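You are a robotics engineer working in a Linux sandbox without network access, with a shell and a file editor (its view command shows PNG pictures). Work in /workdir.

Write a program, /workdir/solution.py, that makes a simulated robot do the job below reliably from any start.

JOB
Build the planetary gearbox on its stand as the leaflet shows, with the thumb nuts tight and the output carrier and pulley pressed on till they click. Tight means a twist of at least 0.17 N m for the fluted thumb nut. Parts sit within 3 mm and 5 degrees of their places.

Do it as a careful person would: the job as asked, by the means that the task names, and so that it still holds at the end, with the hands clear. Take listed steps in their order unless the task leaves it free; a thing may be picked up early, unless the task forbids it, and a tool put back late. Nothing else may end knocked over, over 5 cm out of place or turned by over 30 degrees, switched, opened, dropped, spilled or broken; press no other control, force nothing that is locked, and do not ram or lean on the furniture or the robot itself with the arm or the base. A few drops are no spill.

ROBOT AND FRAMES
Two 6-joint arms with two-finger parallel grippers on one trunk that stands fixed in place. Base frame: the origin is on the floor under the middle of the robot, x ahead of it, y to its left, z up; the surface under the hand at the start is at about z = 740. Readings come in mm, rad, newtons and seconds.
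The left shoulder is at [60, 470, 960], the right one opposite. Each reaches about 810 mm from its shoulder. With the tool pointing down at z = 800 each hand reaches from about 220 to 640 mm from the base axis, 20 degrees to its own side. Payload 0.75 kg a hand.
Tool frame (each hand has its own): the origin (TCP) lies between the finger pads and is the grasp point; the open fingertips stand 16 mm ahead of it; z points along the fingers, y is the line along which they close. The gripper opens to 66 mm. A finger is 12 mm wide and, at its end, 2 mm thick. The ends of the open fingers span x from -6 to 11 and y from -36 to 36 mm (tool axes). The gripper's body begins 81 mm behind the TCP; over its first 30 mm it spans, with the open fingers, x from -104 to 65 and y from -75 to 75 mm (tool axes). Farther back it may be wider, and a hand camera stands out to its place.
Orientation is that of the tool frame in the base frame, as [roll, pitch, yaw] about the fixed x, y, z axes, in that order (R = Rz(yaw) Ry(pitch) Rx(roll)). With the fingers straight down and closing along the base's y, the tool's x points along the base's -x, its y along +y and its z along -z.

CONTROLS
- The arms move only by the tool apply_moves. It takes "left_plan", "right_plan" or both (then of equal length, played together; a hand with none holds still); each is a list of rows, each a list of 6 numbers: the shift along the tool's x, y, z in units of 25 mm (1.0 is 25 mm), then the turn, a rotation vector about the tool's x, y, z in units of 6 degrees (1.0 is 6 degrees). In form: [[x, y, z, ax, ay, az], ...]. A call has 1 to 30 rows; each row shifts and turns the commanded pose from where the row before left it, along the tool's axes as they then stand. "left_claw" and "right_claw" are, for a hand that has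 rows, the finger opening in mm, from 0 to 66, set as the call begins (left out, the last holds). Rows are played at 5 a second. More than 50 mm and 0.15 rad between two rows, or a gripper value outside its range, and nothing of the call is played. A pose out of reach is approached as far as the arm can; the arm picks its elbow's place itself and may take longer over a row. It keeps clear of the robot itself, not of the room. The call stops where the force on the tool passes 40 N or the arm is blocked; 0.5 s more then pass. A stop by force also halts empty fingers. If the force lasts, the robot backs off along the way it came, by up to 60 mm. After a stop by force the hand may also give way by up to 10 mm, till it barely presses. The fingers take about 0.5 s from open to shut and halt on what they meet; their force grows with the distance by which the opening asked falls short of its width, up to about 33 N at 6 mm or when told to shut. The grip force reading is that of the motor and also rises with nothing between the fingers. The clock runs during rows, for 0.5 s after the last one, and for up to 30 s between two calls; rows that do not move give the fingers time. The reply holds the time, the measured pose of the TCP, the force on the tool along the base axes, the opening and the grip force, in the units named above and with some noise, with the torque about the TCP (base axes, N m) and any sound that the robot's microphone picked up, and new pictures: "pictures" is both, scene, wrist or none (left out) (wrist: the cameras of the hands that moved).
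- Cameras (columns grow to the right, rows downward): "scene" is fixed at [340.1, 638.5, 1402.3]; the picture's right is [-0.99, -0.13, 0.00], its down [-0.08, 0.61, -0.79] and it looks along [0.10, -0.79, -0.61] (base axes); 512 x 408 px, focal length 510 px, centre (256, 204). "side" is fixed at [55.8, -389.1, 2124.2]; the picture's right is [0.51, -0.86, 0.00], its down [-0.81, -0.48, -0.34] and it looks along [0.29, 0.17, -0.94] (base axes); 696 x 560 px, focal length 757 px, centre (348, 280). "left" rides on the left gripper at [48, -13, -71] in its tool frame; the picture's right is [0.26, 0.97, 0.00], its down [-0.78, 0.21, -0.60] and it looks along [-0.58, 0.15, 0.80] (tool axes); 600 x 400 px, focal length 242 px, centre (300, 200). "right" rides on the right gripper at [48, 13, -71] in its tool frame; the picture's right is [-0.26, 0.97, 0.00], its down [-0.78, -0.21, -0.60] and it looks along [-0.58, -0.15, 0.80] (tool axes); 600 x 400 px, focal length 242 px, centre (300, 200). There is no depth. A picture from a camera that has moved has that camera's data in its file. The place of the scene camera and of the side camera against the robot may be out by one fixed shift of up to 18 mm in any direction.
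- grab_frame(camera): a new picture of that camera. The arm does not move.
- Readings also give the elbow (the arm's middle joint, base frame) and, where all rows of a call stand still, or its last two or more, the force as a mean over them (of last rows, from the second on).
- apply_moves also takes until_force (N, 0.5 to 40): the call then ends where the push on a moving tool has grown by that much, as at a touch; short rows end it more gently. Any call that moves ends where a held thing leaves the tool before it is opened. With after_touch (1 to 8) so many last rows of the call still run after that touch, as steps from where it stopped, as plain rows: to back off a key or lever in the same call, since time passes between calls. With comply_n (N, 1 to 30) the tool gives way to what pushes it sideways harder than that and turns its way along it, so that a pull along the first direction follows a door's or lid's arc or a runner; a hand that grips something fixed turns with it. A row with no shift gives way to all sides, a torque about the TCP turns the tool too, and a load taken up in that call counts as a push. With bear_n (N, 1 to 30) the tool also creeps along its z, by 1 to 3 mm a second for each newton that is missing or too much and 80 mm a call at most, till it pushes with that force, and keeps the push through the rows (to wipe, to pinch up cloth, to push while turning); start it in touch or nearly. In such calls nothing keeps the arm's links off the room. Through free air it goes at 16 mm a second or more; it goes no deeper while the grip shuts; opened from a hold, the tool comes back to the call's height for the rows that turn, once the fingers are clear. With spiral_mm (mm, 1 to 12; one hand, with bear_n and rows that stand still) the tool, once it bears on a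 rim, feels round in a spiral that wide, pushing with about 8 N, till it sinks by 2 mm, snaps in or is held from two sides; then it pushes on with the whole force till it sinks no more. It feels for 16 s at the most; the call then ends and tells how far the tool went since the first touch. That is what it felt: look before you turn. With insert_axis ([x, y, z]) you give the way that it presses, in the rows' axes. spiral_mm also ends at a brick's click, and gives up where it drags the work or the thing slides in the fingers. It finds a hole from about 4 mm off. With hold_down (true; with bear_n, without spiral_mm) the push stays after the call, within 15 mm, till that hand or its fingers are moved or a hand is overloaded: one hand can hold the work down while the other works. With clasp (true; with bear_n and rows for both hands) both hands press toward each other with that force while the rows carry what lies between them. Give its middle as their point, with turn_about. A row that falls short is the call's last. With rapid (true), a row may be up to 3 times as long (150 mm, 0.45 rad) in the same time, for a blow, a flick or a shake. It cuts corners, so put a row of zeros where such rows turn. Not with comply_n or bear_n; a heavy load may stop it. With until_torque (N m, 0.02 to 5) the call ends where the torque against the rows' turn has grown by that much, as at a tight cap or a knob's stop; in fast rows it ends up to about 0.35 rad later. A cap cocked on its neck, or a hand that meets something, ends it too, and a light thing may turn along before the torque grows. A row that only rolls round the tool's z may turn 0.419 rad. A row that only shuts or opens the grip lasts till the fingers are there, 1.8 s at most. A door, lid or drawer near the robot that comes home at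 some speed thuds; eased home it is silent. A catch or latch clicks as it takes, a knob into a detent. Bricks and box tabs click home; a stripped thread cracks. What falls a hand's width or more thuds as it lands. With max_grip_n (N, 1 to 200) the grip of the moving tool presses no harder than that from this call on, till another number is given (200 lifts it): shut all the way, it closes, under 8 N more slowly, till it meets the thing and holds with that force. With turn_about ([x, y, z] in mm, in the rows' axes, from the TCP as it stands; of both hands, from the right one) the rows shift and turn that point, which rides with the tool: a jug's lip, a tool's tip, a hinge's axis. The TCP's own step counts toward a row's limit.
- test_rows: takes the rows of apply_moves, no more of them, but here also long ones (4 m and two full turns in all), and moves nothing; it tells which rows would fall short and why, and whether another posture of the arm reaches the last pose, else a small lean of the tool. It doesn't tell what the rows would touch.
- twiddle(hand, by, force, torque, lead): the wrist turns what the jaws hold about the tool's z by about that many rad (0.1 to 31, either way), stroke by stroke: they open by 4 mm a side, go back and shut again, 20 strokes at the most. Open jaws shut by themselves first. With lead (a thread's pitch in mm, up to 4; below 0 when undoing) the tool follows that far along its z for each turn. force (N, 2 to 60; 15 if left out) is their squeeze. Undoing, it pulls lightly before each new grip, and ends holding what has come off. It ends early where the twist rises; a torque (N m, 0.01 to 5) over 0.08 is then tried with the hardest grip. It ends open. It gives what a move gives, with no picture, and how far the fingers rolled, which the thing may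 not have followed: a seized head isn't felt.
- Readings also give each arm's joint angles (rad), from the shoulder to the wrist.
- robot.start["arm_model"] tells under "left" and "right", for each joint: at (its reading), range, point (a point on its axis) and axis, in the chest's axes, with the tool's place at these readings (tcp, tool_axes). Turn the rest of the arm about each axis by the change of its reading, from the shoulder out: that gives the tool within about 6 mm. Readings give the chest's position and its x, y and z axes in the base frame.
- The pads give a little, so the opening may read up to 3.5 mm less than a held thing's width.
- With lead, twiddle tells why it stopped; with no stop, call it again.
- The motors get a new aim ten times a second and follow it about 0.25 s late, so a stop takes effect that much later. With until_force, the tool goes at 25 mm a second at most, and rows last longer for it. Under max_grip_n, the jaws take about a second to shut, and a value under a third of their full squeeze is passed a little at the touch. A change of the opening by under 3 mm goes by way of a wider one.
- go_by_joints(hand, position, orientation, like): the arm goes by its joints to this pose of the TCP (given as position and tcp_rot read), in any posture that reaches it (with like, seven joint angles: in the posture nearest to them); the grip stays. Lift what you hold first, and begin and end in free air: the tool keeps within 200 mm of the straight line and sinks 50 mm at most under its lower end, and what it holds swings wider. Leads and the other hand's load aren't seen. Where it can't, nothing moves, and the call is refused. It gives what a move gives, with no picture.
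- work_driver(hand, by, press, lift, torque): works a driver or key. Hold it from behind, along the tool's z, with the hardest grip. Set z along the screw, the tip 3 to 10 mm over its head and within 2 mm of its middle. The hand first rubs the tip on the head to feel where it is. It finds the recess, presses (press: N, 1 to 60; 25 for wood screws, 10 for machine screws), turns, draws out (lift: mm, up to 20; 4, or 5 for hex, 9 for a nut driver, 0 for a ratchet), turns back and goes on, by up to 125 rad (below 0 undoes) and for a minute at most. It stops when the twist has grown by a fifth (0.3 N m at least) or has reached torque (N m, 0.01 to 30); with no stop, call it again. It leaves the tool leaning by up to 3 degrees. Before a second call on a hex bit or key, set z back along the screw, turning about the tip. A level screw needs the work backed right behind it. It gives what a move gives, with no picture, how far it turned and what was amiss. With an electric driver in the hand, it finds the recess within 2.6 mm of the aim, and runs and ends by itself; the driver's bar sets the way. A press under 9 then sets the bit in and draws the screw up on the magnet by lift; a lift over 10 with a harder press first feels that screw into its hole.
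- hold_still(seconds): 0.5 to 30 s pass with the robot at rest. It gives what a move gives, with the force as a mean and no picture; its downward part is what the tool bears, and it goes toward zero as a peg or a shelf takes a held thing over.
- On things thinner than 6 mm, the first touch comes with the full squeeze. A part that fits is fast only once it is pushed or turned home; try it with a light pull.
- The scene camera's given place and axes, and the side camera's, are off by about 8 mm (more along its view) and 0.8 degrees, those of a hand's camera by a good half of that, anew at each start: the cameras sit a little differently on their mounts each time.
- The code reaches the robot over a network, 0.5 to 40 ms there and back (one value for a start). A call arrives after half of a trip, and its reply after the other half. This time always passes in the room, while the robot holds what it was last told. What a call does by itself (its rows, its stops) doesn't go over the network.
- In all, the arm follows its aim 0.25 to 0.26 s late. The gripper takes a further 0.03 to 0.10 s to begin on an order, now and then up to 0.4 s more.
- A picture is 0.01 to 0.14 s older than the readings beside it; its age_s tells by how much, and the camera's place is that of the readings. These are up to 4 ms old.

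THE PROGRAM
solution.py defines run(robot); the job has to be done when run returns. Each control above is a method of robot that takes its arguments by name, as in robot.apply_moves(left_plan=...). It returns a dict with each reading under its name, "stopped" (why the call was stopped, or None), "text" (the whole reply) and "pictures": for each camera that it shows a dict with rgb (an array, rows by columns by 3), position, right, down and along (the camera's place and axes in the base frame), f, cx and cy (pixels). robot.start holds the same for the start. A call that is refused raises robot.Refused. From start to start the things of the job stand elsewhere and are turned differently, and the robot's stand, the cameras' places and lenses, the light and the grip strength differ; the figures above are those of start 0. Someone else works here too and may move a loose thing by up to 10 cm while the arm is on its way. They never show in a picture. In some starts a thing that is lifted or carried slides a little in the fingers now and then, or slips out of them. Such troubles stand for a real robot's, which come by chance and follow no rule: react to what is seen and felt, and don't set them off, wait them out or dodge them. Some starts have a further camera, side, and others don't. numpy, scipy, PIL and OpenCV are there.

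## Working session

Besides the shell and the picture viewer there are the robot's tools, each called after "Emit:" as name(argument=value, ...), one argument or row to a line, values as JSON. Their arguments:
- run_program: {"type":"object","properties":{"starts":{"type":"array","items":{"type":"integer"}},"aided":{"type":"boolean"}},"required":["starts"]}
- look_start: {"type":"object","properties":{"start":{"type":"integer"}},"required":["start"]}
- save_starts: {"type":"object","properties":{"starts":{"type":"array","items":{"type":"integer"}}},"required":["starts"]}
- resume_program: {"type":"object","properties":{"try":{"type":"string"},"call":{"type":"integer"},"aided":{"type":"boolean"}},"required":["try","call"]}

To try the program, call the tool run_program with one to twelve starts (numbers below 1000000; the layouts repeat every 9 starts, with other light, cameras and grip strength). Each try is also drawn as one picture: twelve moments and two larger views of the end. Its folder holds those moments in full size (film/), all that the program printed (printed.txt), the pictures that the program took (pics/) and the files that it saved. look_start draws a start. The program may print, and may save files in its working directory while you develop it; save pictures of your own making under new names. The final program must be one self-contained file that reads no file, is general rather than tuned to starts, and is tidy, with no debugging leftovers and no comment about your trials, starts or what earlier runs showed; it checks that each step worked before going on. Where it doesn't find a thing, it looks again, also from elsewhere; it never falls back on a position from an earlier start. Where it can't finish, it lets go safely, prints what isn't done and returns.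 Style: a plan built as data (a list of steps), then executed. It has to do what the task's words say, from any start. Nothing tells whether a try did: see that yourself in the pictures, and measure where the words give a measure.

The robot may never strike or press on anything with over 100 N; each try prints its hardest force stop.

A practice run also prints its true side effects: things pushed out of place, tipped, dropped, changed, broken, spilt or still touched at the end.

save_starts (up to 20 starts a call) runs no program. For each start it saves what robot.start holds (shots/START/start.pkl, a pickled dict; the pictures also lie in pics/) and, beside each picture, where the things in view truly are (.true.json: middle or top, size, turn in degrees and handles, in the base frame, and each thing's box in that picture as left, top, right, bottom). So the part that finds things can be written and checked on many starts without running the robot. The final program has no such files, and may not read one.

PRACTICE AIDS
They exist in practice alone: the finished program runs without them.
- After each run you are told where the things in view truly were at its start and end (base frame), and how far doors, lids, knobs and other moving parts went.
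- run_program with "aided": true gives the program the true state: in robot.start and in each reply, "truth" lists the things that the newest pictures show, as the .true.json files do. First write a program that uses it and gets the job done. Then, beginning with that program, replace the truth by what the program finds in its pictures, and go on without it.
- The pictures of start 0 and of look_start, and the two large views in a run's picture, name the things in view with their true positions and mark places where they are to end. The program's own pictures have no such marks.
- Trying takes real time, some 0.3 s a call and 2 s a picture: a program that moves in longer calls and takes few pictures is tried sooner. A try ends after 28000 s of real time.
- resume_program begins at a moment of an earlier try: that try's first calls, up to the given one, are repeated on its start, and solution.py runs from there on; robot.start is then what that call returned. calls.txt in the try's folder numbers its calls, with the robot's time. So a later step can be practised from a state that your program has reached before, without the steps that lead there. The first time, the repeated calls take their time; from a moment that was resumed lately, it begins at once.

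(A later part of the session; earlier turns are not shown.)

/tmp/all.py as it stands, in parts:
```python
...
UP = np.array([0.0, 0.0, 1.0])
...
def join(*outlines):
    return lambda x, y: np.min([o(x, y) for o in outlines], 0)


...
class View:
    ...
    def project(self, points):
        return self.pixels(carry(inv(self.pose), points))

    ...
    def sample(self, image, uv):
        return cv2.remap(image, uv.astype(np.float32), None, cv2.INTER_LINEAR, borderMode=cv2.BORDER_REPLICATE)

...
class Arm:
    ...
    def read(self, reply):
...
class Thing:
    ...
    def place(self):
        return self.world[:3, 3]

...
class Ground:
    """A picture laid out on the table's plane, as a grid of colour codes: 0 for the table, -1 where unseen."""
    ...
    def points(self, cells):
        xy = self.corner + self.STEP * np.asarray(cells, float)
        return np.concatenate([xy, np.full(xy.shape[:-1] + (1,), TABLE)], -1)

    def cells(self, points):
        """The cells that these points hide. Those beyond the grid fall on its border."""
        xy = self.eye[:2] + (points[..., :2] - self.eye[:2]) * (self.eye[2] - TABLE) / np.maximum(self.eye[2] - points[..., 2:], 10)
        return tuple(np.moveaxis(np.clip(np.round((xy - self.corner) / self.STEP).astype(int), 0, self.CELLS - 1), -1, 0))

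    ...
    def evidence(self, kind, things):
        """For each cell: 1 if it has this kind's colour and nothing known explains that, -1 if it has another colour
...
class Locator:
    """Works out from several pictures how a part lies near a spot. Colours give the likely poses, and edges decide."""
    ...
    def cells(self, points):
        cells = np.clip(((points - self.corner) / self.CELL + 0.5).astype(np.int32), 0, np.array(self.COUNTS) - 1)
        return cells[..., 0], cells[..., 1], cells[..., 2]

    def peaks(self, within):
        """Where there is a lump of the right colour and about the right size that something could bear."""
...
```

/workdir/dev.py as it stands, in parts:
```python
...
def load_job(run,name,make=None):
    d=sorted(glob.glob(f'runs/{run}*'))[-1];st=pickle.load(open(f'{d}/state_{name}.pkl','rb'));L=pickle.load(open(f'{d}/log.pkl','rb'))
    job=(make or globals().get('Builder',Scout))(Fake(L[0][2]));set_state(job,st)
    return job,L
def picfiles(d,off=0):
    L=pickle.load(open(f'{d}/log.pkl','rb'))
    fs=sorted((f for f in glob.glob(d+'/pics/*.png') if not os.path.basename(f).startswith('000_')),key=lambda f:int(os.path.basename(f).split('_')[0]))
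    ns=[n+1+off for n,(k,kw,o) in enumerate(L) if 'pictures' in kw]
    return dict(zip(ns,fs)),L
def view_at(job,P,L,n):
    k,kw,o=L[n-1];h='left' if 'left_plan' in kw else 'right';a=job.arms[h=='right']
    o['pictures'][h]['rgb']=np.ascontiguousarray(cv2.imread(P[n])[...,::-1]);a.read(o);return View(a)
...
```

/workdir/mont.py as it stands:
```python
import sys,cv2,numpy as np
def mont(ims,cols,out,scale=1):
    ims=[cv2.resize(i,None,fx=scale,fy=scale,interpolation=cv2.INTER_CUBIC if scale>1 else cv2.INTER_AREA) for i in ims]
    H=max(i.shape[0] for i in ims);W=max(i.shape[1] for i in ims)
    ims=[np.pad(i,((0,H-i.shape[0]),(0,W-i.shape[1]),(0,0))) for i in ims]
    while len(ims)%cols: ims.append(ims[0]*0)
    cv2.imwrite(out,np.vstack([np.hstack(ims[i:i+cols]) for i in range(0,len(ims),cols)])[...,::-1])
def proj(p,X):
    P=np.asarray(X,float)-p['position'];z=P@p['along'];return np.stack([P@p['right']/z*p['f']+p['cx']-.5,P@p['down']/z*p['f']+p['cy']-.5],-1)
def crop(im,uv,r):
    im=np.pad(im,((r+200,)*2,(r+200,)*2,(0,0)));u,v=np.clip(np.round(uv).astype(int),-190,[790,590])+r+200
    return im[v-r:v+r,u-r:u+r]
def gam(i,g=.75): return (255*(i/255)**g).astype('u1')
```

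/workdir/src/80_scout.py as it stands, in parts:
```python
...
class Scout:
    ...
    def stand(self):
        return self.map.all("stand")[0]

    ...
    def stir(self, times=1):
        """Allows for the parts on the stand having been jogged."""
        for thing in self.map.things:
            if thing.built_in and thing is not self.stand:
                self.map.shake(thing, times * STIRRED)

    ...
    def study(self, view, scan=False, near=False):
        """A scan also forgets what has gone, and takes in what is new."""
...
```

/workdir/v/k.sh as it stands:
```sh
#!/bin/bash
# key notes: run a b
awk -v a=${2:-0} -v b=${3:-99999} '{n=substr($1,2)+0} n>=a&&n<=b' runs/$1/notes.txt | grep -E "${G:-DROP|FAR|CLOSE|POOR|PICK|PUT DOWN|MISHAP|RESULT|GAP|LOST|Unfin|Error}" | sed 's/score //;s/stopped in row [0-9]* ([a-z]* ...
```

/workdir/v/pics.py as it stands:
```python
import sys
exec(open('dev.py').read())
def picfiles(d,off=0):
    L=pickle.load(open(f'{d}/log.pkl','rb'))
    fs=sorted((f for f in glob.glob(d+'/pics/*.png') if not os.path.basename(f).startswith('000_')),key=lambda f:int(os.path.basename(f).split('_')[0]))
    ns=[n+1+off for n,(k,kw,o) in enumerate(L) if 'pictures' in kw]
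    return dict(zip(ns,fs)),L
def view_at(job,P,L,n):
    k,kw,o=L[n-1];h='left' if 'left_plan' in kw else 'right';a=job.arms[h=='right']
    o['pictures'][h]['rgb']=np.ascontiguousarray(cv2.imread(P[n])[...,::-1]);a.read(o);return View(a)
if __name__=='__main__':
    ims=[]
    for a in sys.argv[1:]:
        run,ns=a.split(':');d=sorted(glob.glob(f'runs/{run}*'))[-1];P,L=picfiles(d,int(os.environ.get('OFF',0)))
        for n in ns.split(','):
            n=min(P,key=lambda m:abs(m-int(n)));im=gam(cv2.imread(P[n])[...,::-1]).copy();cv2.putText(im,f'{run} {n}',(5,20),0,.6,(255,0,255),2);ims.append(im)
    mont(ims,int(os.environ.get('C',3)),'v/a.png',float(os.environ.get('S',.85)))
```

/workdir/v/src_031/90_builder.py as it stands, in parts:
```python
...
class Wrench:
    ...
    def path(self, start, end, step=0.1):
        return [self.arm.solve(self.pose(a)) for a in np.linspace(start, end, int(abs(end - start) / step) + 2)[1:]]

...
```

Emit:
run_program(
  starts=[38,39,40,41,42,43,44,45,46,47,48,49],
  aided=true,
)

```text
start 38: the program ran to its end; ended at 2582 s after 1278 calls; force stops 0; side effects: none; picture: runs/038_start38/film.png
truly, at the start (base frame, mm): sun gear middle [438.0, -141.0, 749.0], turned -70.0 degrees; bare stepper motor middle [526.0, 107.0, 771.0], turned -113.0 degrees; ring gear housing middle [655.0, 83.0, 751.0], turned -95.0 degrees; pinned planet carrier middle [429.0, 160.0, 755.0], turned -75.0 degrees; bearing bridge middle [688.0, -173.0, 758.0], turned -95.0 degrees; sealed bearing middle [684.0, -326.0, 744.0], turned -104.0 degrees; spacer collar middle [614.0, -384.0, 744.0], turned -105.0 degrees; planet gear middle [397.0, -201.0, 749.0], turned 76.0 degrees; planet gear middle [502.0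, -222.0, 749.0], turned 137.0 degrees; planet gear middle [492.0, -123.0, 749.0], turned 47.0 degrees; planet gear middle [603.0, -184.0, 749.0], turned 72.0 degrees; output carrier middle [595.0, -302.0, 765.0], turned -56.0 degrees; belt pulley middle [430.0, -365.0, 748.0], turned -122.0 degrees; fluted thumb nut middle [718.0, -396.0, 748.0], turned -96.0 degrees; fluted thumb nut middle [616.0, -469.0, 748.0], turned -59.0 degrees; fluted thumb nut middle [565.0, -412.0, 748.0], turned -119.0 degrees
truly, at the end (base frame, mm): sun gear middle [585.0, -40.0, 804.0], turned -94.0 degrees; bare stepper motor middle [585.0, -40.0, 777.0], turned -90.0 degrees; ring gear housing middle [581.0, -46.0, 795.0], turned 150.0 degrees; pinned planet carrier middle [585.0, -39.0, 805.0], turned -90.0 degrees; bearing bridge middle [597.0, -40.0, 823.0], turned -90.0 degrees; sealed bearing middle [585.0, -40.0, 839.0], turned -86.0 degrees; spacer collar middle [585.0, -39.0, 847.0], turned -135.0 degrees; planet gear middle [561.0, -39.0, 804.0], turned 79.0 degrees; planet gear middle [585.0, -63.0, 804.0], turned -164.0 degrees; planet gear middle [609.0, -40.0, 804.0], turned 106.0 degrees; planet gear middle [585.0, -16.0, 804.0], turned 80.0 degrees; output carrier middle [585.0, -39.0, 839.0], turned -90.0 degrees; belt pulley middle [585.0, -39.0, 860.0], turned -102.0 degrees; fluted thumb nut middle [560.0, 3.0, 845.0], turned 6.0 degrees; fluted thumb nut middle [560.0, -83.0, 845.0], turned 95.0 degrees; fluted thumb nut middle [635.0, -40.0, 845.0], turned -10.0 degrees
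ALL DONE

start 39: the program ran to its end; ended at 2469 s after 1162 calls; force stops 0; side effects: none; picture: runs/038_start39/film.png
truly, at the start (base frame, mm): sun gear middle [505.0, -155.0, 749.0], turned -81.0 degrees; bare stepper motor middle [487.0, 75.0, 771.0], turned -92.0 degrees; ring gear housing middle [680.0, 121.0, 751.0], turned -76.0 degrees; pinned planet carrier middle [424.0, 164.0, 755.0], turned -106.0 degrees; bearing bridge middle [684.0, -98.0, 758.0], turned -108.0 degrees; sealed bearing middle [703.0, -248.0, 744.0], turned -57.0 degrees; spacer collar middle [599.0, -416.0, 744.0], turned -52.0 degrees; planet gear middle [383.0, -115.0, 749.0], turned 40.0 degrees; planet gear middle [378.0, -266.0, 749.0], turned 111.0 degrees; planet gear middle [468.0, -73.0, 749.0], turned -7.0 degrees; planet gear middle [473.0, -205.0, 749.0], turned 101.0 degrees; output carrier middle [590.0, -306.0, 765.0], turned -68.0 degrees; belt pulley middle [437.0, -263.0, 748.0], turned -107.0 degrees; fluted thumb nut middle [674.0, -320.0, 748.0], turned -79.0 degrees; fluted thumb nut middle [723.0, -403.0, 748.0], turned -67.0 degrees; fluted thumb nut middle [533.0, -435.0, 748.0], turned -119.0 degrees
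truly, at the end (base frame, mm): sun gear middle [585.0, -40.0, 804.0], turned -155.0 degrees; bare stepper motor middle [585.0, -40.0, 777.0], turned -90.0 degrees; ring gear housing middle [592.0, -40.0, 795.0], turned -90.0 degrees; pinned planet carrier middle [585.0, -40.0, 805.0], turned -180.0 degrees; bearing bridge middle [598.0, -40.0, 823.0], turned -90.0 degrees; sealed bearing middle [703.0, -248.0, 744.0], turned -57.0 degrees; spacer collar middle [599.0, -416.0, 744.0], turned -52.0 degrees; planet gear middle [585.0, -64.0, 804.0], turned 47.0 degrees; planet gear middle [562.0, -40.0, 804.0], turned 52.0 degrees; planet gear middle [609.0, -40.0, 804.0], turned 15.0 degrees; planet gear middle [586.0, -16.0, 804.0], turned 80.0 degrees; output carrier middle [585.0, -40.0, 839.0], turned -90.0 degrees; belt pulley middle [437.0, -263.0, 748.0], turned -107.0 degrees; fluted thumb nut middle [635.0, -40.0, 845.0], turned -16.0 degrees; fluted thumb nut middle [258.0, 989.0, 752.0], turned -78.0 degrees; fluted thumb nut middle [533.0, -435.0, 748.0], turned -119.0 degrees
UNFINISHED the nut was not found again

start 40: the program ran to its end; ended at 1148 s after 525 calls; force stops 0; side effects: hb spacer3 tipped; hb spacer3 was pushed out of place; picture: runs/038_start40/film.png
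truly, at the start (base frame, mm): sun gear middle [505.0, -64.0, 749.0], turned -104.0 degrees; bare stepper motor middle [480.0, 69.0, 771.0], turned -103.0 degrees; ring gear housing middle [659.0, 117.0, 751.0], turned -94.0 degrees; pinned planet carrier middle [430.0, 209.0, 755.0], turned -92.0 degrees; bearing bridge middle [658.0, -197.0, 758.0], turned -96.0 degrees; sealed bearing middle [696.0, -285.0, 744.0], turned -91.0 degrees; spacer collar middle [589.0, -415.0, 744.0], turned -75.0 degrees; planet gear middle [444.0, -208.0, 749.0], turned 103.0 degrees; planet gear middle [483.0, -315.0, 749.0], turned 122.0 degrees; planet gear middle [498.0, -175.0, 749.0], turned 32.0 degrees; planet gear middle [441.0, -128.0, 749.0], turned 100.0 degrees; output carrier middle [585.0, -305.0, 765.0], turned -60.0 degrees; belt pulley middle [418.0, -347.0, 748.0], turned -111.0 degrees; fluted thumb nut middle [715.0, -377.0, 748.0], turned -79.0 degrees; fluted thumb nut middle [598.0, -468.0, 748.0], turned -84.0 degrees; fluted thumb nut middle [467.0, -428.0, 748.0], turned -69.0 degrees
truly, at the end (base frame, mm): sun gear middle [585.0, -40.0, 804.0], turned -115.0 degrees; bare stepper motor middle [585.0, -40.0, 777.0], turned 180.0 degrees; ring gear housing middle [593.0, -40.0, 795.0], turned -90.0 degrees; pinned planet carrier middle [586.0, -40.0, 805.0], turned 1.0 degrees; bearing bridge middle [658.0, -197.0, 758.0], turned -96.0 degrees; sealed bearing middle [696.0, -285.0, 744.0], turned -91.0 degrees; spacer collar middle [589.0, -415.0, 744.0], turned -75.0 degrees; planet gear middle [444.0, -208.0, 749.0], turned 103.0 degrees; planet gear middle [483.0, -315.0, 749.0], turned 122.0 degrees; planet gear middle [609.0, -39.0, 804.0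], turned 13.0 degrees; planet gear middle [475.0, 334.0, 754.0], turned 82.0 degrees; output carrier middle [585.0, -305.0, 765.0], turned -60.0 degrees; belt pulley middle [418.0, -347.0, 748.0], turned -111.0 degrees; fluted thumb nut middle [715.0, -377.0, 748.0], turned -79.0 degrees; fluted thumb nut middle [598.0, -468.0, 748.0], turned -84.0 degrees; fluted thumb nut middle [467.0, -428.0, 748.0], turned -69.0 degrees
UNFINISHED the planet was not found again

start 41: the program ran to its end; ended at 4059 s after 1605 calls; force stops 0; side effects: gb nut0 on the floor; picture: runs/038_start41/film.png
truly, at the start (base frame, mm): sun gear middle [501.0, -97.0, 749.0], turned -72.0 degrees; bare stepper motor middle [444.0, 22.0, 771.0], turned -74.0 degrees; ring gear housing middle [654.0, 132.0, 751.0], turned -104.0 degrees; pinned planet carrier middle [519.0, 228.0, 755.0], turned -92.0 degrees; bearing bridge middle [686.0, -220.0, 758.0], turned -100.0 degrees; sealed bearing middle [661.0, -320.0, 744.0], turned -79.0 degrees; spacer collar middle [498.0, -313.0, 744.0], turned -68.0 degrees; planet gear middle [448.0, -152.0, 749.0], turned 94.0 degrees; planet gear middle [504.0, -259.0, 749.0], turned 102.0 degrees; planet gear middle [504.0, -160.0, 749.0], turned 55.0 degrees; planet gear middle [587.0, -192.0, 749.0], turned 42.0 degrees; output carrier middle [585.0, -305.0, 765.0], turned -60.0 degrees; belt pulley middle [446.0, -273.0, 748.0], turned -55.0 degrees; fluted thumb nut middle [699.0, -382.0, 748.0], turned -63.0 degrees; fluted thumb nut middle [510.0, -397.0, 748.0], turned -126.0 degrees; fluted thumb nut middle [455.0, -382.0, 748.0], turned -51.0 degrees
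truly, at the end (base frame, mm): sun gear middle [585.0, -40.0, 804.0], turned -66.0 degrees; bare stepper motor middle [585.0, -40.0, 777.0], turned -90.0 degrees; ring gear housing middle [591.0, -40.0, 795.0], turned -90.0 degrees; pinned planet carrier middle [585.0, -40.0, 805.0], turned 178.0 degrees; bearing bridge middle [598.0, -39.0, 823.0], turned -90.0 degrees; sealed bearing middle [661.0, -320.0, 744.0], turned -79.0 degrees; spacer collar middle [498.0, -313.0, 744.0], turned -68.0 degrees; planet gear middle [584.0, -64.0, 804.0], turned 78.0 degrees; planet gear middle [560.0, -40.0, 804.0], turned 138.0 degrees; planet gear middle [608.0, -41.0, 804.0], turned 105.0 degrees; planet gear middle [585.0, -17.0, 804.0], turned 78.0 degrees; output carrier middle [585.0, -40.0, 839.0], turned -92.0 degrees; belt pulley middle [446.0, -273.0, 748.0], turned -55.0 degrees; fluted thumb nut middle [861.0, 2513.0, 12.0], turned 78.0 degrees; fluted thumb nut middle [510.0, -397.0, 748.0], turned -126.0 degrees; fluted thumb nut middle [455.0, -382.0, 748.0], turned -51.0 degrees
UNFINISHED the nut could not be fitted (no hand can take it where it lies)

start 42: the program ran to its end; ended at 3128 s after 1437 calls; force stops 0; side effects: none; picture: runs/038_start42/film.png
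truly, at the start (base frame, mm): sun gear middle [507.0, -106.0, 749.0], turned -104.0 degrees; bare stepper motor middle [463.0, 24.0, 771.0], turned -116.0 degrees; ring gear housing middle [689.0, 139.0, 751.0], turned -103.0 degrees; pinned planet carrier middle [455.0, 138.0, 755.0], turned -66.0 degrees; bearing bridge middle [675.0, -137.0, 758.0], turned -114.0 degrees; sealed bearing middle [703.0, -294.0, 744.0], turned -60.0 degrees; spacer collar middle [497.0, -250.0, 744.0], turned -55.0 degrees; planet gear middle [435.0, -224.0, 749.0], turned 85.0 degrees; planet gear middle [481.0, -296.0, 749.0], turned 166.0 degrees; planet gear middle [558.0, -169.0, 749.0], turned 29.0 degrees; planet gear middle [452.0, -134.0, 749.0], turned 103.0 degrees; output carrier middle [585.0, -305.0, 765.0], turned -60.0 degrees; belt pulley middle [408.0, -292.0, 748.0], turned -56.0 degrees; fluted thumb nut middle [758.0, -291.0, 748.0], turned -109.0 degrees; fluted thumb nut middle [671.0, -362.0, 748.0], turned -84.0 degrees; fluted thumb nut middle [572.0, -390.0, 748.0], turned -60.0 degrees
truly, at the end (base frame, mm): sun gear middle [585.0, -40.0, 804.0], turned 176.0 degrees; bare stepper motor middle [585.0, -40.0, 777.0], turned -90.0 degrees; ring gear housing middle [582.0, -46.0, 795.0], turned 149.0 degrees; pinned planet carrier middle [586.0, -40.0, 805.0], turned 0.0 degrees; bearing bridge middle [598.0, -40.0, 823.0], turned -90.0 degrees; sealed bearing middle [585.0, -40.0, 839.0], turned -72.0 degrees; spacer collar middle [770.0, -147.0, 748.0], turned 44.0 degrees; planet gear middle [585.0, -64.0, 804.0], turned 135.0 degrees; planet gear middle [562.0, -40.0, 804.0], turned 165.0 degrees; planet gear middle [610.0, -40.0, 804.0],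 turned 46.0 degrees; planet gear middle [586.0, -16.0, 804.0], turned 167.0 degrees; output carrier middle [586.0, -40.0, 839.0], turned -90.0 degrees; belt pulley middle [408.0, -292.0, 748.0], turned -56.0 degrees; fluted thumb nut middle [635.0, -40.0, 845.0], turned -66.0 degrees; fluted thumb nut middle [560.0, 3.0, 845.0], turned -50.0 degrees; fluted thumb nut middle [560.0, -83.0, 845.0], turned 29.0 degrees
UNFINISHED the collar could not be fitted (no hand can take it where it lies)

start 43: the program ran to its end; ended at 1283 s after 559 calls; force stops 0; side effects: none; picture: runs/038_start43/film.png
truly, at the start (base frame, mm): sun gear middle [441.0, -136.0, 749.0], turned -93.0 degrees; bare stepper motor middle [411.0, -2.0, 771.0], turned -62.0 degrees; ring gear housing middle [657.0, 91.0, 751.0], turned -85.0 degrees; pinned planet carrier middle [499.0, 187.0, 755.0], turned -101.0 degrees; bearing bridge middle [679.0, -167.0, 758.0], turned -113.0 degrees; sealed bearing middle [708.0, -278.0, 744.0], turned -63.0 degrees; spacer collar middle [599.0, -412.0, 744.0], turned -96.0 degrees; planet gear middle [471.0, -212.0, 749.0], turned 80.0 degrees; planet gear middle [469.0, -284.0, 749.0], turned 158.0 degrees; planet gear middle [482.0, -64.0, 749.0], turned -15.0 degrees; planet gear middle [586.0, -163.0, 749.0], turned 103.0 degrees; output carrier middle [579.0, -299.0, 765.0], turned -88.0 degrees; belt pulley middle [467.0, -370.0, 748.0], turned -109.0 degrees; fluted thumb nut middle [737.0, -401.0, 748.0], turned -117.0 degrees; fluted thumb nut middle [657.0, -384.0, 748.0], turned -110.0 degrees; fluted thumb nut middle [560.0, -394.0, 748.0], turned -100.0 degrees
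truly, at the end (base frame, mm): sun gear middle [584.0, -40.0, 804.0], turned -87.0 degrees; bare stepper motor middle [585.0, -40.0, 777.0], turned 180.0 degrees; ring gear housing middle [592.0, -40.0, 795.0], turned -90.0 degrees; pinned planet carrier middle [584.0, -40.0, 805.0], turned -179.0 degrees; bearing bridge middle [679.0, -167.0, 758.0], turned -113.0 degrees; sealed bearing middle [708.0, -278.0, 744.0], turned -63.0 degrees; spacer collar middle [599.0, -412.0, 744.0], turned -96.0 degrees; planet gear middle [471.0, -212.0, 749.0], turned 80.0 degrees; planet gear middle [469.0, -284.0, 749.0], turned 158.0 degrees; planet gear middle [475.0, -154.0, 749.0], turned -10.0 degrees; planet gear middle [855.0, -236.0, 754.0], turned -146.0 degrees; output carrier middle [579.0, -299.0, 765.0], turned -88.0 degrees; belt pulley middle [467.0, -370.0, 748.0], turned -109.0 degrees; fluted thumb nut middle [737.0, -401.0, 748.0], turned -117.0 degrees; fluted thumb nut middle [657.0, -384.0, 748.0], turned -110.0 degrees; fluted thumb nut middle [560.0, -394.0, 748.0], turned -100.0 degrees
UNFINISHED the planet was not found again

start 44: the program ran to its end; ended at 4735 s after 1783 calls; force stops 0; side effects: gb nut1 on the floor; picture: runs/038_start44/film.png
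truly, at the start (base frame, mm): sun gear middle [466.0, -82.0, 749.0], turned -116.0 degrees; bare stepper motor middle [436.0, 21.0, 771.0], turned -110.0 degrees; ring gear housing middle [630.0, 78.0, 751.0], turned -88.0 degrees; pinned planet carrier middle [561.0, 208.0, 755.0], turned -43.0 degrees; bearing bridge middle [674.0, -162.0, 758.0], turned -100.0 degrees; sealed bearing middle [685.0, -329.0, 744.0], turned -63.0 degrees; spacer collar middle [514.0, -340.0, 744.0], turned -117.0 degrees; planet gear middle [404.0, -187.0, 749.0], turned 40.0 degrees; planet gear middle [441.0, -251.0, 749.0], turned 113.0 degrees; planet gear middle [544.0, -118.0, 749.0], turned 22.0 degrees; planet gear middle [477.0, -153.0, 749.0], turned 88.0 degrees; output carrier middle [597.0, -301.0, 765.0], turned -53.0 degrees; belt pulley middle [416.0, -311.0, 748.0], turned -114.0 degrees; fluted thumb nut middle [700.0, -259.0, 748.0], turned -64.0 degrees; fluted thumb nut middle [743.0, -353.0, 748.0], turned -86.0 degrees; fluted thumb nut middle [475.0, -411.0, 748.0], turned -106.0 degrees
truly, at the end (base frame, mm): sun gear middle [585.0, -40.0, 804.0], turned -33.0 degrees; bare stepper motor middle [585.0, -40.0, 777.0], turned -180.0 degrees; ring gear housing middle [592.0, -40.0, 795.0], turned -90.0 degrees; pinned planet carrier middle [585.0, -40.0, 805.0], turned 0.0 degrees; bearing bridge middle [598.0, -39.0, 823.0], turned -90.0 degrees; sealed bearing middle [685.0, -329.0, 744.0], turned -63.0 degrees; spacer collar middle [514.0, -340.0, 744.0], turned -117.0 degrees; planet gear middle [585.0, -64.0, 804.0], turned 80.0 degrees; planet gear middle [562.0, -40.0, 804.0], turned 49.0 degrees; planet gear middle [609.0, -40.0, 804.0],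 turned -15.0 degrees; planet gear middle [585.0, -16.0, 804.0], turned 138.0 degrees; output carrier middle [585.0, -40.0, 839.0], turned -90.0 degrees; belt pulley middle [416.0, -311.0, 748.0], turned -114.0 degrees; fluted thumb nut middle [635.0, -40.0, 845.0], turned -175.0 degrees; fluted thumb nut middle [-654.0, 3740.0, 12.0], turned 96.0 degrees; fluted thumb nut middle [475.0, -411.0, 748.0], turned -106.0 degrees
UNFINISHED the nut could not be fitted (no hand can take it where it lies)

start 45: the program ran to its end; ended at 2512 s after 1279 calls; force stops 0; side effects: none; picture: runs/038_start45/film.png
truly, at the start (base frame, mm): sun gear middle [351.0, -125.0, 749.0], turned -113.0 degrees; bare stepper motor middle [408.0, -50.0, 771.0], turned -55.0 degrees; ring gear housing middle [639.0, 43.0, 751.0], turned -88.0 degrees; pinned planet carrier middle [616.0, 197.0, 755.0], turned -69.0 degrees; bearing bridge middle [654.0, -227.0, 758.0], turned -88.0 degrees; sealed bearing middle [575.0, -262.0, 744.0], turned -115.0 degrees; spacer collar middle [474.0, -424.0, 744.0], turned -96.0 degrees; planet gear middle [453.0, -200.0, 749.0], turned 68.0 degrees; planet gear middle [440.0, -275.0, 749.0], turned 150.0 degrees; planet gear middle [450.0, -138.0, 749.0], turned 18.0 degrees; planet gear middle [548.0, -204.0, 749.0], turned 87.0 degrees; output carrier middle [557.0, -354.0, 765.0], turned -91.0 degrees; belt pulley middle [342.0, -339.0, 748.0], turned -108.0 degrees; fluted thumb nut middle [633.0, -425.0, 748.0], turned -78.0 degrees; fluted thumb nut middle [706.0, -447.0, 748.0], turned -114.0 degrees; fluted thumb nut middle [435.0, -505.0, 748.0], turned -64.0 degrees
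truly, at the end (base frame, mm): sun gear middle [535.0, -90.0, 804.0], turned -124.0 degrees; bare stepper motor middle [535.0, -90.0, 777.0], turned -180.0 degrees; ring gear housing middle [531.0, -96.0, 795.0], turned 150.0 degrees; pinned planet carrier middle [536.0, -90.0, 805.0], turned -91.0 degrees; bearing bridge middle [548.0, -90.0, 823.0], turned -90.0 degrees; sealed bearing middle [536.0, -90.0, 839.0], turned -113.0 degrees; spacer collar middle [536.0, -90.0, 847.0], turned -90.0 degrees; planet gear middle [535.0, -114.0, 804.0], turned 45.0 degrees; planet gear middle [512.0, -89.0, 804.0], turned 166.0 degrees; planet gear middle [560.0, -91.0, 804.0], turned -15.0 degrees; planet gear middle [536.0, -66.0, 804.0], turned 139.0 degrees; output carrier middle [536.0, -90.0, 839.0], turned -91.0 degrees; belt pulley middle [536.0, -90.0, 860.0], turned -97.0 degrees; fluted thumb nut middle [585.0, -90.0, 845.0], turned -39.0 degrees; fluted thumb nut middle [510.0, -47.0, 845.0], turned -135.0 degrees; fluted thumb nut middle [510.0, -133.0, 845.0], turned 31.0 degrees
ALL DONE

start 46: the program ran to its end; ended at 1996 s after 1109 calls; force stops 0; side effects: none; picture: runs/038_start46/film.png
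truly, at the start (base frame, mm): sun gear middle [466.0, -68.0, 749.0], turned -94.0 degrees; bare stepper motor middle [391.0, 6.0, 771.0], turned -89.0 degrees; ring gear housing middle [695.0, 153.0, 751.0], turned -89.0 degrees; pinned planet carrier middle [466.0, 134.0, 755.0], turned -54.0 degrees; bearing bridge middle [657.0, -192.0, 758.0], turned -79.0 degrees; sealed bearing middle [733.0, -299.0, 744.0], turned -114.0 degrees; spacer collar middle [619.0, -384.0, 744.0], turned -124.0 degrees; planet gear middle [470.0, -131.0, 749.0], turned 84.0 degrees; planet gear middle [384.0, -215.0, 749.0], turned 109.0 degrees; planet gear middle [558.0, -133.0, 749.0], turned 38.0 degrees; planet gear middle [527.0, -227.0, 749.0], turned 108.0 degrees; output carrier middle [633.0, -305.0, 765.0], turned -61.0 degrees; belt pulley middle [494.0, -365.0, 748.0], turned -61.0 degrees; fluted thumb nut middle [747.0, -395.0, 748.0], turned -66.0 degrees; fluted thumb nut middle [628.0, -449.0, 748.0], turned -123.0 degrees; fluted thumb nut middle [443.0, -391.0, 748.0], turned -114.0 degrees
truly, at the end (base frame, mm): sun gear middle [585.0, -41.0, 804.0], turned -96.0 degrees; bare stepper motor middle [585.0, -40.0, 777.0], turned -180.0 degrees; ring gear housing middle [592.0, -41.0, 795.0], turned -90.0 degrees; pinned planet carrier middle [585.0, -41.0, 805.0], turned -92.0 degrees; bearing bridge middle [597.0, -40.0, 823.0], turned -90.0 degrees; sealed bearing middle [585.0, -40.0, 839.0], turned -58.0 degrees; spacer collar middle [585.0, -41.0, 847.0], turned -47.0 degrees; planet gear middle [584.0, -64.0, 804.0], turned 46.0 degrees; planet gear middle [561.0, -40.0, 804.0], turned 48.0 degrees; planet gear middle [609.0, -41.0, 804.0], turned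 137.0 degrees; planet gear middle [585.0, -17.0, 804.0], turned 170.0 degrees; output carrier middle [585.0, -41.0, 839.0], turned -2.0 degrees; belt pulley middle [585.0, -41.0, 860.0], turned 13.0 degrees; fluted thumb nut middle [560.0, 3.0, 845.0], turned -30.0 degrees; fluted thumb nut middle [560.0, -83.0, 845.0], turned -136.0 degrees; fluted thumb nut middle [635.0, -40.0, 845.0], turned -90.0 degrees
ALL DONE

start 47: the program ran to its end; ended at 4143 s after 1858 calls; force stops 0; side effects: none; picture: runs/038_start47/film.png
truly, at the start (base frame, mm): sun gear middle [438.0, -141.0, 749.0], turned -70.0 degrees; bare stepper motor middle [526.0, 107.0, 771.0], turned -113.0 degrees; ring gear housing middle [655.0, 83.0, 751.0], turned -95.0 degrees; pinned planet carrier middle [429.0, 160.0, 755.0], turned -75.0 degrees; bearing bridge middle [688.0, -173.0, 758.0], turned -95.0 degrees; sealed bearing middle [684.0, -326.0, 744.0], turned -104.0 degrees; spacer collar middle [614.0, -384.0, 744.0], turned -105.0 degrees; planet gear middle [397.0, -201.0, 749.0], turned 76.0 degrees; planet gear middle [502.0, -222.0, 749.0], turned 137.0 degrees; planet gear middle [492.0, -123.0, 749.0], turned 47.0 degrees; planet gear middle [603.0, -184.0, 749.0], turned 72.0 degrees; output carrier middle [595.0, -302.0, 765.0], turned -56.0 degrees; belt pulley middle [430.0, -365.0, 748.0], turned -122.0 degrees; fluted thumb nut middle [718.0, -396.0, 748.0], turned -96.0 degrees; fluted thumb nut middle [616.0, -469.0, 748.0], turned -59.0 degrees; fluted thumb nut middle [565.0, -412.0, 748.0], turned -119.0 degrees
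truly, at the end (base frame, mm): sun gear middle [585.0, -40.0, 804.0], turned -154.0 degrees; bare stepper motor middle [585.0, -40.0, 777.0], turned -180.0 degrees; ring gear housing middle [581.0, -46.0, 795.0], turned 150.0 degrees; pinned planet carrier middle [585.0, -41.0, 805.0], turned -89.0 degrees; bearing bridge middle [598.0, -40.0, 823.0], turned -90.0 degrees; sealed bearing middle [585.0, -40.0, 839.0], turned -82.0 degrees; spacer collar middle [585.0, -40.0, 847.0], turned -26.0 degrees; planet gear middle [561.0, -40.0, 804.0], turned -12.0 degrees; planet gear middle [585.0, -65.0, 804.0], turned 77.0 degrees; planet gear middle [609.0, -40.0, 804.0], turned -42.0 degrees; planet gear middle [585.0, -17.0, 804.0], turned 50.0 degrees; output carrier middle [585.0, -41.0, 839.0], turned 1.0 degrees; belt pulley middle [585.0, -41.0, 860.0], turned 135.0 degrees; fluted thumb nut middle [560.0, 3.0, 845.0], turned -61.0 degrees; fluted thumb nut middle [560.0, -83.0, 845.0], turned 45.0 degrees; fluted thumb nut middle [635.0, -40.0, 845.0], turned -100.0 degrees
ALL DONE

start 48: the program ran to its end; ended at 527 s after 178 calls; force stops 0; side effects: none; picture: runs/038_start48/film.png
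truly, at the start (base frame, mm): sun gear middle [505.0, -155.0, 749.0], turned -81.0 degrees; bare stepper motor middle [487.0, 75.0, 771.0], turned -92.0 degrees; ring gear housing middle [680.0, 121.0, 751.0], turned -76.0 degrees; pinned planet carrier middle [424.0, 164.0, 755.0], turned -106.0 degrees; bearing bridge middle [684.0, -98.0, 758.0], turned -108.0 degrees; sealed bearing middle [703.0, -248.0, 744.0], turned -57.0 degrees; spacer collar middle [599.0, -416.0, 744.0], turned -52.0 degrees; planet gear middle [383.0, -115.0, 749.0], turned 40.0 degrees; planet gear middle [378.0, -266.0, 749.0], turned 111.0 degrees; planet gear middle [468.0, -73.0, 749.0], turned -7.0 degrees; planet gear middle [473.0, -205.0, 749.0], turned 101.0 degrees; output carrier middle [590.0, -306.0, 765.0], turned -68.0 degrees; belt pulley middle [437.0, -263.0, 748.0], turned -107.0 degrees; fluted thumb nut middle [674.0, -320.0, 748.0], turned -79.0 degrees; fluted thumb nut middle [723.0, -403.0, 748.0], turned -67.0 degrees; fluted thumb nut middle [533.0, -435.0, 748.0], turned -119.0 degrees
truly, at the end (base frame, mm): sun gear middle [505.0, -155.0, 749.0], turned -81.0 degrees; bare stepper motor middle [590.0, -62.0, 779.0], turned -97.0 degrees; ring gear housing middle [680.0, 121.0, 751.0], turned -76.0 degrees; pinned planet carrier middle [424.0, 164.0, 755.0], turned -106.0 degrees; bearing bridge middle [684.0, -98.0, 758.0], turned -108.0 degrees; sealed bearing middle [703.0, -248.0, 744.0], turned -57.0 degrees; spacer collar middle [599.0, -416.0, 744.0], turned -52.0 degrees; planet gear middle [383.0, -115.0, 749.0], turned 40.0 degrees; planet gear middle [378.0, -266.0, 749.0], turned 111.0 degrees; planet gear middle [468.0, -73.0, 749.0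], turned -7.0 degrees; planet gear middle [473.0, -205.0, 749.0], turned 101.0 degrees; output carrier middle [590.0, -306.0, 765.0], turned -68.0 degrees; belt pulley middle [437.0, -263.0, 748.0], turned -107.0 degrees; fluted thumb nut middle [674.0, -320.0, 748.0], turned -79.0 degrees; fluted thumb nut middle [723.0, -403.0, 748.0], turned -67.0 degrees; fluted thumb nut middle [533.0, -435.0, 748.0], turned -119.0 degrees
UNFINISHED the motor was not found again

start 49: the program ran to its end; ended at 1096 s after 568 calls; force stops 0; side effects: none; picture: runs/038_start49/film.png
truly, at the start (base frame, mm): sun gear middle [505.0, -64.0, 749.0], turned -104.0 degrees; bare stepper motor middle [480.0, 69.0, 771.0], turned -103.0 degrees; ring gear housing middle [659.0, 117.0, 751.0], turned -94.0 degrees; pinned planet carrier middle [430.0, 209.0, 755.0], turned -92.0 degrees; bearing bridge middle [658.0, -197.0, 758.0], turned -96.0 degrees; sealed bearing middle [696.0, -285.0, 744.0], turned -91.0 degrees; spacer collar middle [589.0, -415.0, 744.0], turned -75.0 degrees; planet gear middle [444.0, -208.0, 749.0], turned 103.0 degrees; planet gear middle [483.0, -315.0, 749.0], turned 122.0 degrees; planet gear middle [498.0, -175.0, 749.0], turned 32.0 degrees; planet gear middle [441.0, -128.0, 749.0], turned 100.0 degrees; output carrier middle [585.0, -305.0, 765.0], turned -60.0 degrees; belt pulley middle [418.0, -347.0, 748.0], turned -111.0 degrees; fluted thumb nut middle [715.0, -377.0, 748.0], turned -79.0 degrees; fluted thumb nut middle [598.0, -468.0, 748.0], turned -84.0 degrees; fluted thumb nut middle [467.0, -428.0, 748.0], turned -69.0 degrees
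truly, at the end (base frame, mm): sun gear middle [584.0, -40.0, 804.0], turned -101.0 degrees; bare stepper motor middle [585.0, -40.0, 777.0], turned 180.0 degrees; ring gear housing middle [592.0, -40.0, 795.0], turned -90.0 degrees; pinned planet carrier middle [584.0, -41.0, 805.0], turned 5.0 degrees; bearing bridge middle [658.0, -197.0, 758.0], turned -96.0 degrees; sealed bearing middle [696.0, -285.0, 744.0], turned -91.0 degrees; spacer collar middle [589.0, -415.0, 744.0], turned -75.0 degrees; planet gear middle [586.0, -64.0, 804.0], turned 67.0 degrees; planet gear middle [560.0, -43.0, 804.0], turned 157.0 degrees; planet gear middle [608.0, -39.0, 804.0], turned 8.0 degrees; planet gear middle [582.0, -17.0, 804.0], turned 159.0 degrees; output carrier middle [710.0, -10.0, 765.0], turned 41.0 degrees; belt pulley middle [418.0, -347.0, 748.0], turned -111.0 degrees; fluted thumb nut middle [715.0, -377.0, 748.0], turned -79.0 degrees; fluted thumb nut middle [598.0, -468.0, 748.0], turned -84.0 degrees; fluted thumb nut middle [467.0, -428.0, 748.0], turned -69.0 degrees
UNFINISHED the output could not be fitted (no hand can take it where it lies)
```

```bash
cd /workdir; cat > v/inj.py <<'E'
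import re,sys,glob
for d in sorted(glob.glob(f'runs/{sys.argv[1]}_start*'),key=lambda d:int(d.split('start')[1])):
    out=[];cur=None
    for l in open(d+'/notes.txt'):
        w=l.split()
        if len(w)<2 or not w[0].startswith('['): continue
        n=int(w[0][1:-1])
        if w[1]=='DROP' and cur is None: cur=[w[2],n,' '.join(w[3:6]),0,0]
        elif w[1]=='MISHAP' and cur is None and 'slipped' in l: cur=['nat',n,'',0,0]
        elif cur and w[1]=='PUT': cur[3]+=1
        elif cur and w[1]=='MISHAP' and 'injected' not in l: cur[4]+=1
        elif cur and (w[1]=='Unfinished' or w[1]=='MARK' and w[2].endswith('_fit')):
            out.append(f"{'FAIL ' if w[1]!='MARK' else ''}{cur[0][:4]}@{cur[1]}({cur[2]})+{n-cur[1]}"+(f' p{cur[3]}' if cur[3] else '')+(f' m{cur[4]}' if cur[4] else ''));cur=None
    print(d[5:],' | '.join(out))
E
./py v/inj.py 038; grep -h "STOP" runs/038_start*/notes.txt | grep -v "None\|held thing" | cut -c1-150 | head
```

```text
038_start38 moto@97(570 -25 861)+150 p1 | nat@265()+79 | plan@463(493 -125 842)+70 | plan@635(399 -204 844)+63 | nut@809(642 -65 901)+84 | nut@916(659 -153 898)+171 p2
038_start39 ring@90(656 89 895)+83 | carr@195(428 182 912)+66 | sun@275(508 -155 830)+79 | plan@371(469 -69 868)+79 | plan@519(495 3 982)+88 | nat@624()+143 p1 | nut@886(665 -124 921)+137 p1 | FAIL nut@1044(784 -161 1048)+116
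038_start40 ring@161(456 89 863)+89 | FAIL plan@404(530 -51 956)+119
038_start41 moto@51(590 -27 830)+82 | sun@316(501 -92 855)+81 | plan@420(589 -76 996)+86 | plan@527(633 -155 953)+66 | brid@747(633 -111 895)+91 | FAIL nut@910(768 -139 1045)+693 m11
038_start42 plan@300(613 -64 893)+77 | plan@432(440 -228 796)+72 | outp@569(629 -75 955)+73 | nut@720(729 -209 920)+68 | nut@807(700 -305 954)+184 p2 | nut@1007(655 -300 971)+75 | FAIL coll@1164(589 -63 907)+271 m11
038_start43 moto@59(492 32 910)+161 p3 m1 | FAIL plan@453(607 -88 894)+104
038_start44 moto@45(450 30 874)+68 | ring@129(616 79 893)+238 p1 m3 | carr@391(667 107 966)+75 | sun@485(555 -50 911)+159 p1 | plan@709(469 -157 890)+78 | plan@856(534 -184 962)+76 | nut@1039(695 -263 761)+121 p1 | FAIL nut@1181(771 -171 1016)+600 m11
038_start45 moto@50(412 -21 877)+74 | ring@140(626 51 807)+143 p1 m2 | carr@305(615 138 894)+74 | sun@400(350 -122 819)+63 | plan@480(479 -81 917)+83 | plan@581(535 -58 894)+74 | plan@717(442 -271 820)+67 | outp@804(649 -292 951)+64 | nut@942(598 -116 910)+65 | coll@1159(541 -244 916)+73
038_start46 plan@251(592 -67 890)+185 p2 | brid@624(642 -191 834)+76 | nut@755(738 -349 906)+83 | coll@959(614 -380 836)+66 | pull@1040(489 -363 858)+65
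038_start47 ring@160(647 89 892)+136 p1 | plan@413(616 -36 858)+210 p5 m2 | plan@638(605 -179 808)+74 | nat@733()+284 p3 | plan@1034(480 -138 937)+69 | brid@1167(592 -36 859)+31 | nut@1255(673 -179 915)+101 | nut@1373(641 -468 914)+90 | pull@1598(523 -254 933)+256 p1
038_start48 FAIL moto@57(585 -30 819)+119
038_start49 FAIL outp@485(664 -57 996)+81 m11
```

```bash
cd /workdir && v/k.sh 038_start48 | head -12; grep VIEW runs/038_start48/notes.txt | head -8 | tr '\n' ' '; echo; v/k.sh 038_start41 905 1150 | head -14;  v/k.sh 038_start44 1180 1420 | head -14; ./py v/pics.py 038_start48:62,66,68,72,74,78
```

```text
[32] PICK motor right 58.6 42.0 roll -0.1 4.8 21.8 9.5
[57] DROP motor 585 -30 819
[58] MISHAP injected
[58] LOST at 583.8 -30.2 816.8
[73] FAR motor 585 -35 0.39/0.34 at 583 -33 789 tilt 12 truth 590 -62 779 tilt 67
[86] CLOSE motor 0.36/0.31 at 570 -36 780 tilt 86 truth 590 -62 779 tilt 67
[176] Unfinished the motor was not found again
[64] VIEW left 538 -1 905 -36 32 [67] VIEW right 451 -44 905 5 46 [69] VIEW right 494 -131 905 48 46 [71] VIEW right 643 -162 905 48 32 [73] VIEW right 568 -86 905 75 32 [77] VIEW right 451 -61 841 -29 32 [81] VIEW right 595 -24 841 6 46 [85] VIEW right 588 -158 841 49 32 
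[910] DROP nut 768 -139 1045
[911] MISHAP injected
[911] LOST at 767.7 -138.4 1046.6
[921] FAR nut 768 -138 0.58/0.46 at 790 -144 756 tilt 121 truth 582 -133 784 tilt 78
[933] CLOSE nut 0.57/0.40 at 790 -144 755 tilt 123 truth 582 -133 784 tilt 78
[974] FAR nut 200 -466 0.26/0.46 at 198 -512 748 tilt 109 truth 455 -382 748 tilt 0
[986] CLOSE nut -0.01/0.24 at 203 -517 759 tilt 106 truth 455 -382 748 tilt 0
[1052] POOR -inf -inf 9.9
[1052] MISHAP no hand can take it where it lies
[1063] FAR nut 798 -136 0.59/0.44 at 788 -148 755 tilt 123 truth 510 -397 748 tilt 0
[1075] CLOSE nut 0.57/0.35 at 789 -146 751 tilt 44 truth 510 -397 748 tilt 0
[1112] FAR nut 201 -472 0.47/0.42 at 171 -509 760 tilt 117 truth 455 -382 748 tilt 0
[1124] CLOSE nut 0.16/0.38 at 175 -509 768 tilt 117 truth 455 -382 748 tilt 0
[1132] FAR nut 201 -536 0.42/0.37 at 202 -524 752 tilt 64 truth 455 -382 748 tilt 0
[1181] DROP nut 771 -171 1016
[1182] MISHAP injected
[1182] LOST at 770.7 -170.5 1017.0
[1192] FAR nut 771 -171 0.68/0.56 at 762 -161 754 tilt 54 truth 742 -351 779 tilt 0
[1205] CLOSE nut 0.73/0.53 at 763 -171 751 tilt 44 truth 742 -351 779 tilt 0
[1214] FAR nut 588 -114 0.45/0.47 at 577 -76 761 tilt 84 truth 635 -40 845 tilt 0
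[1226] CLOSE nut 0.44/0.36 at 576 -76 759 tilt 79 truth 635 -40 845 tilt 0
[1234] FAR nut 757 -236 0.60/0.47 at 763 -191 755 tilt 106 truth 635 -40 845 tilt 0
[1246] CLOSE nut 0.59/0.50 at 763 -190 758 tilt 106 truth 635 -40 845 tilt 0
[1246] POOR -inf -inf 13.9
[1246] MISHAP no hand can take it where it lies
[1256] FAR nut 755 -175 0.67/0.56 at 764 -149 755 tilt 111 truth 635 -40 845 tilt 0
[1268] CLOSE nut 0.59/0.51 at 761 -148 757 tilt 69 truth 635 -40 845 tilt 0
[1276] FAR nut 588 -116 0.45/0.45 at 577 -77 760 tilt 89 truth 635 -40 845 tilt 0
```

View /workdir/v/a.png

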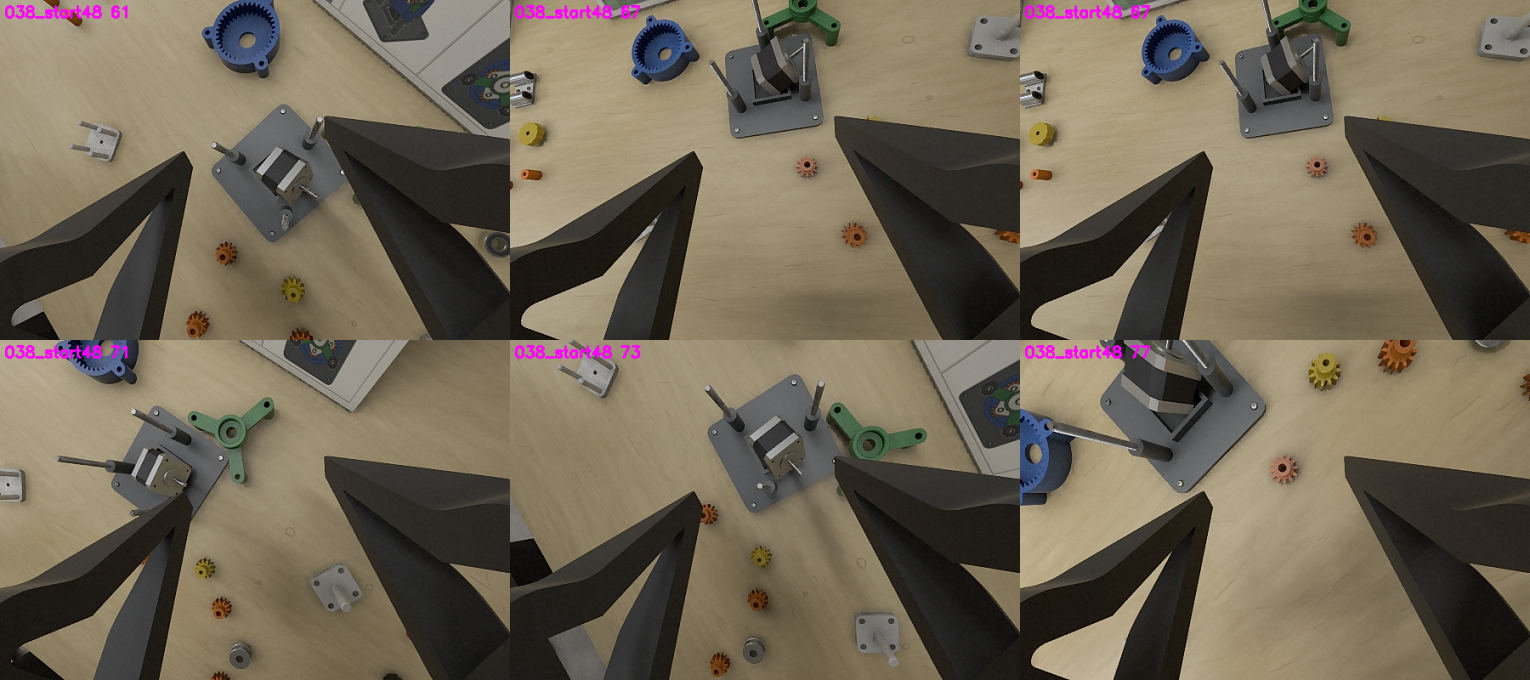

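```bash
cd /workdir && cat > v/loc.py <<'E'
from dev import *
import re
def case(run,mark,a,b):
    d=f'runs/{run}';job,L=load_job(run,mark);P,_=picfiles(d)
    P=dict(zip([n+1 for n,(k,kw,o) in enumerate(L) if 'pictures' in kw],sorted((f for f in glob.glob(d+'/pics/*.png') if not os.path.basename(f).startswith('000_')),key=lambda f:int(os.path.basename(f).split('_')[0]))))
    for t in list(job.map.things):
        if t.holder: job.map.things.remove(t)
    job.stir(9);V=[]
    for m in re.finditer(r'\[(\d+)\] VIEW',open(d+'/notes.txt').read()):
        if a<=int(m[1])<=b: v=view_at(job,P,L,int(m[1]));job.study(v);V.append(v)
    return job,V,L
E
cat > v/t16.py <<'E'
from v.loc import *
job,V,L=case('038_start48','motor0_mishap0',60,86)
t=time.time();lo=Locator(job.map,V[:5],'motor',job.stand.place[:2]);print(time.time()-t,job.stand.place,lo.peaks(100))
ims=[]
for v in V[:5]:
    g=Ground(v);e,r=g.evidence('motor',job.map.things);c=np.array(g.cells(job.stand.place+25*UP));sl=np.s_[c[0]-70:c[0]+70,c[1]-70:c[1]+70]
    rgb=v.sample(v.rgb,v.project(g.points(np.moveaxis(np.indices((480,480)),0,-1))))[sl]
    ims.append(np.vstack([cv2.resize(gam(rgb),None,fx=2,fy=2),cv2.resize(np.repeat(((e[sl]+1)*127).astype('u1')[...,None],3,2),None,fx=2,fy=2,interpolation=0)]))
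mont(ims,5,'v/a.png',1)
E
PYTHONPATH=. ./py v/t16.py | cut -c1-300
```

```text
Traceback (most recent call last):
  File "/workdir/v/t16.py", line 1, in <module>
    from v.loc import *
  File "/workdir/v/loc.py", line 1, in <module>
    from dev import *
  File "/workdir/dev.py", line 4, in <module>
    exec(compile(_src,'/tmp/all.py','exec'))
    ~~~~^^^^^^^^^^^^^^^^^^^^^^^^^^^^^^^^^^^^
  File "/tmp/all.py", line 5, in <module>
    import cv2
ModuleNotFoundError: No module named 'cv2'
```

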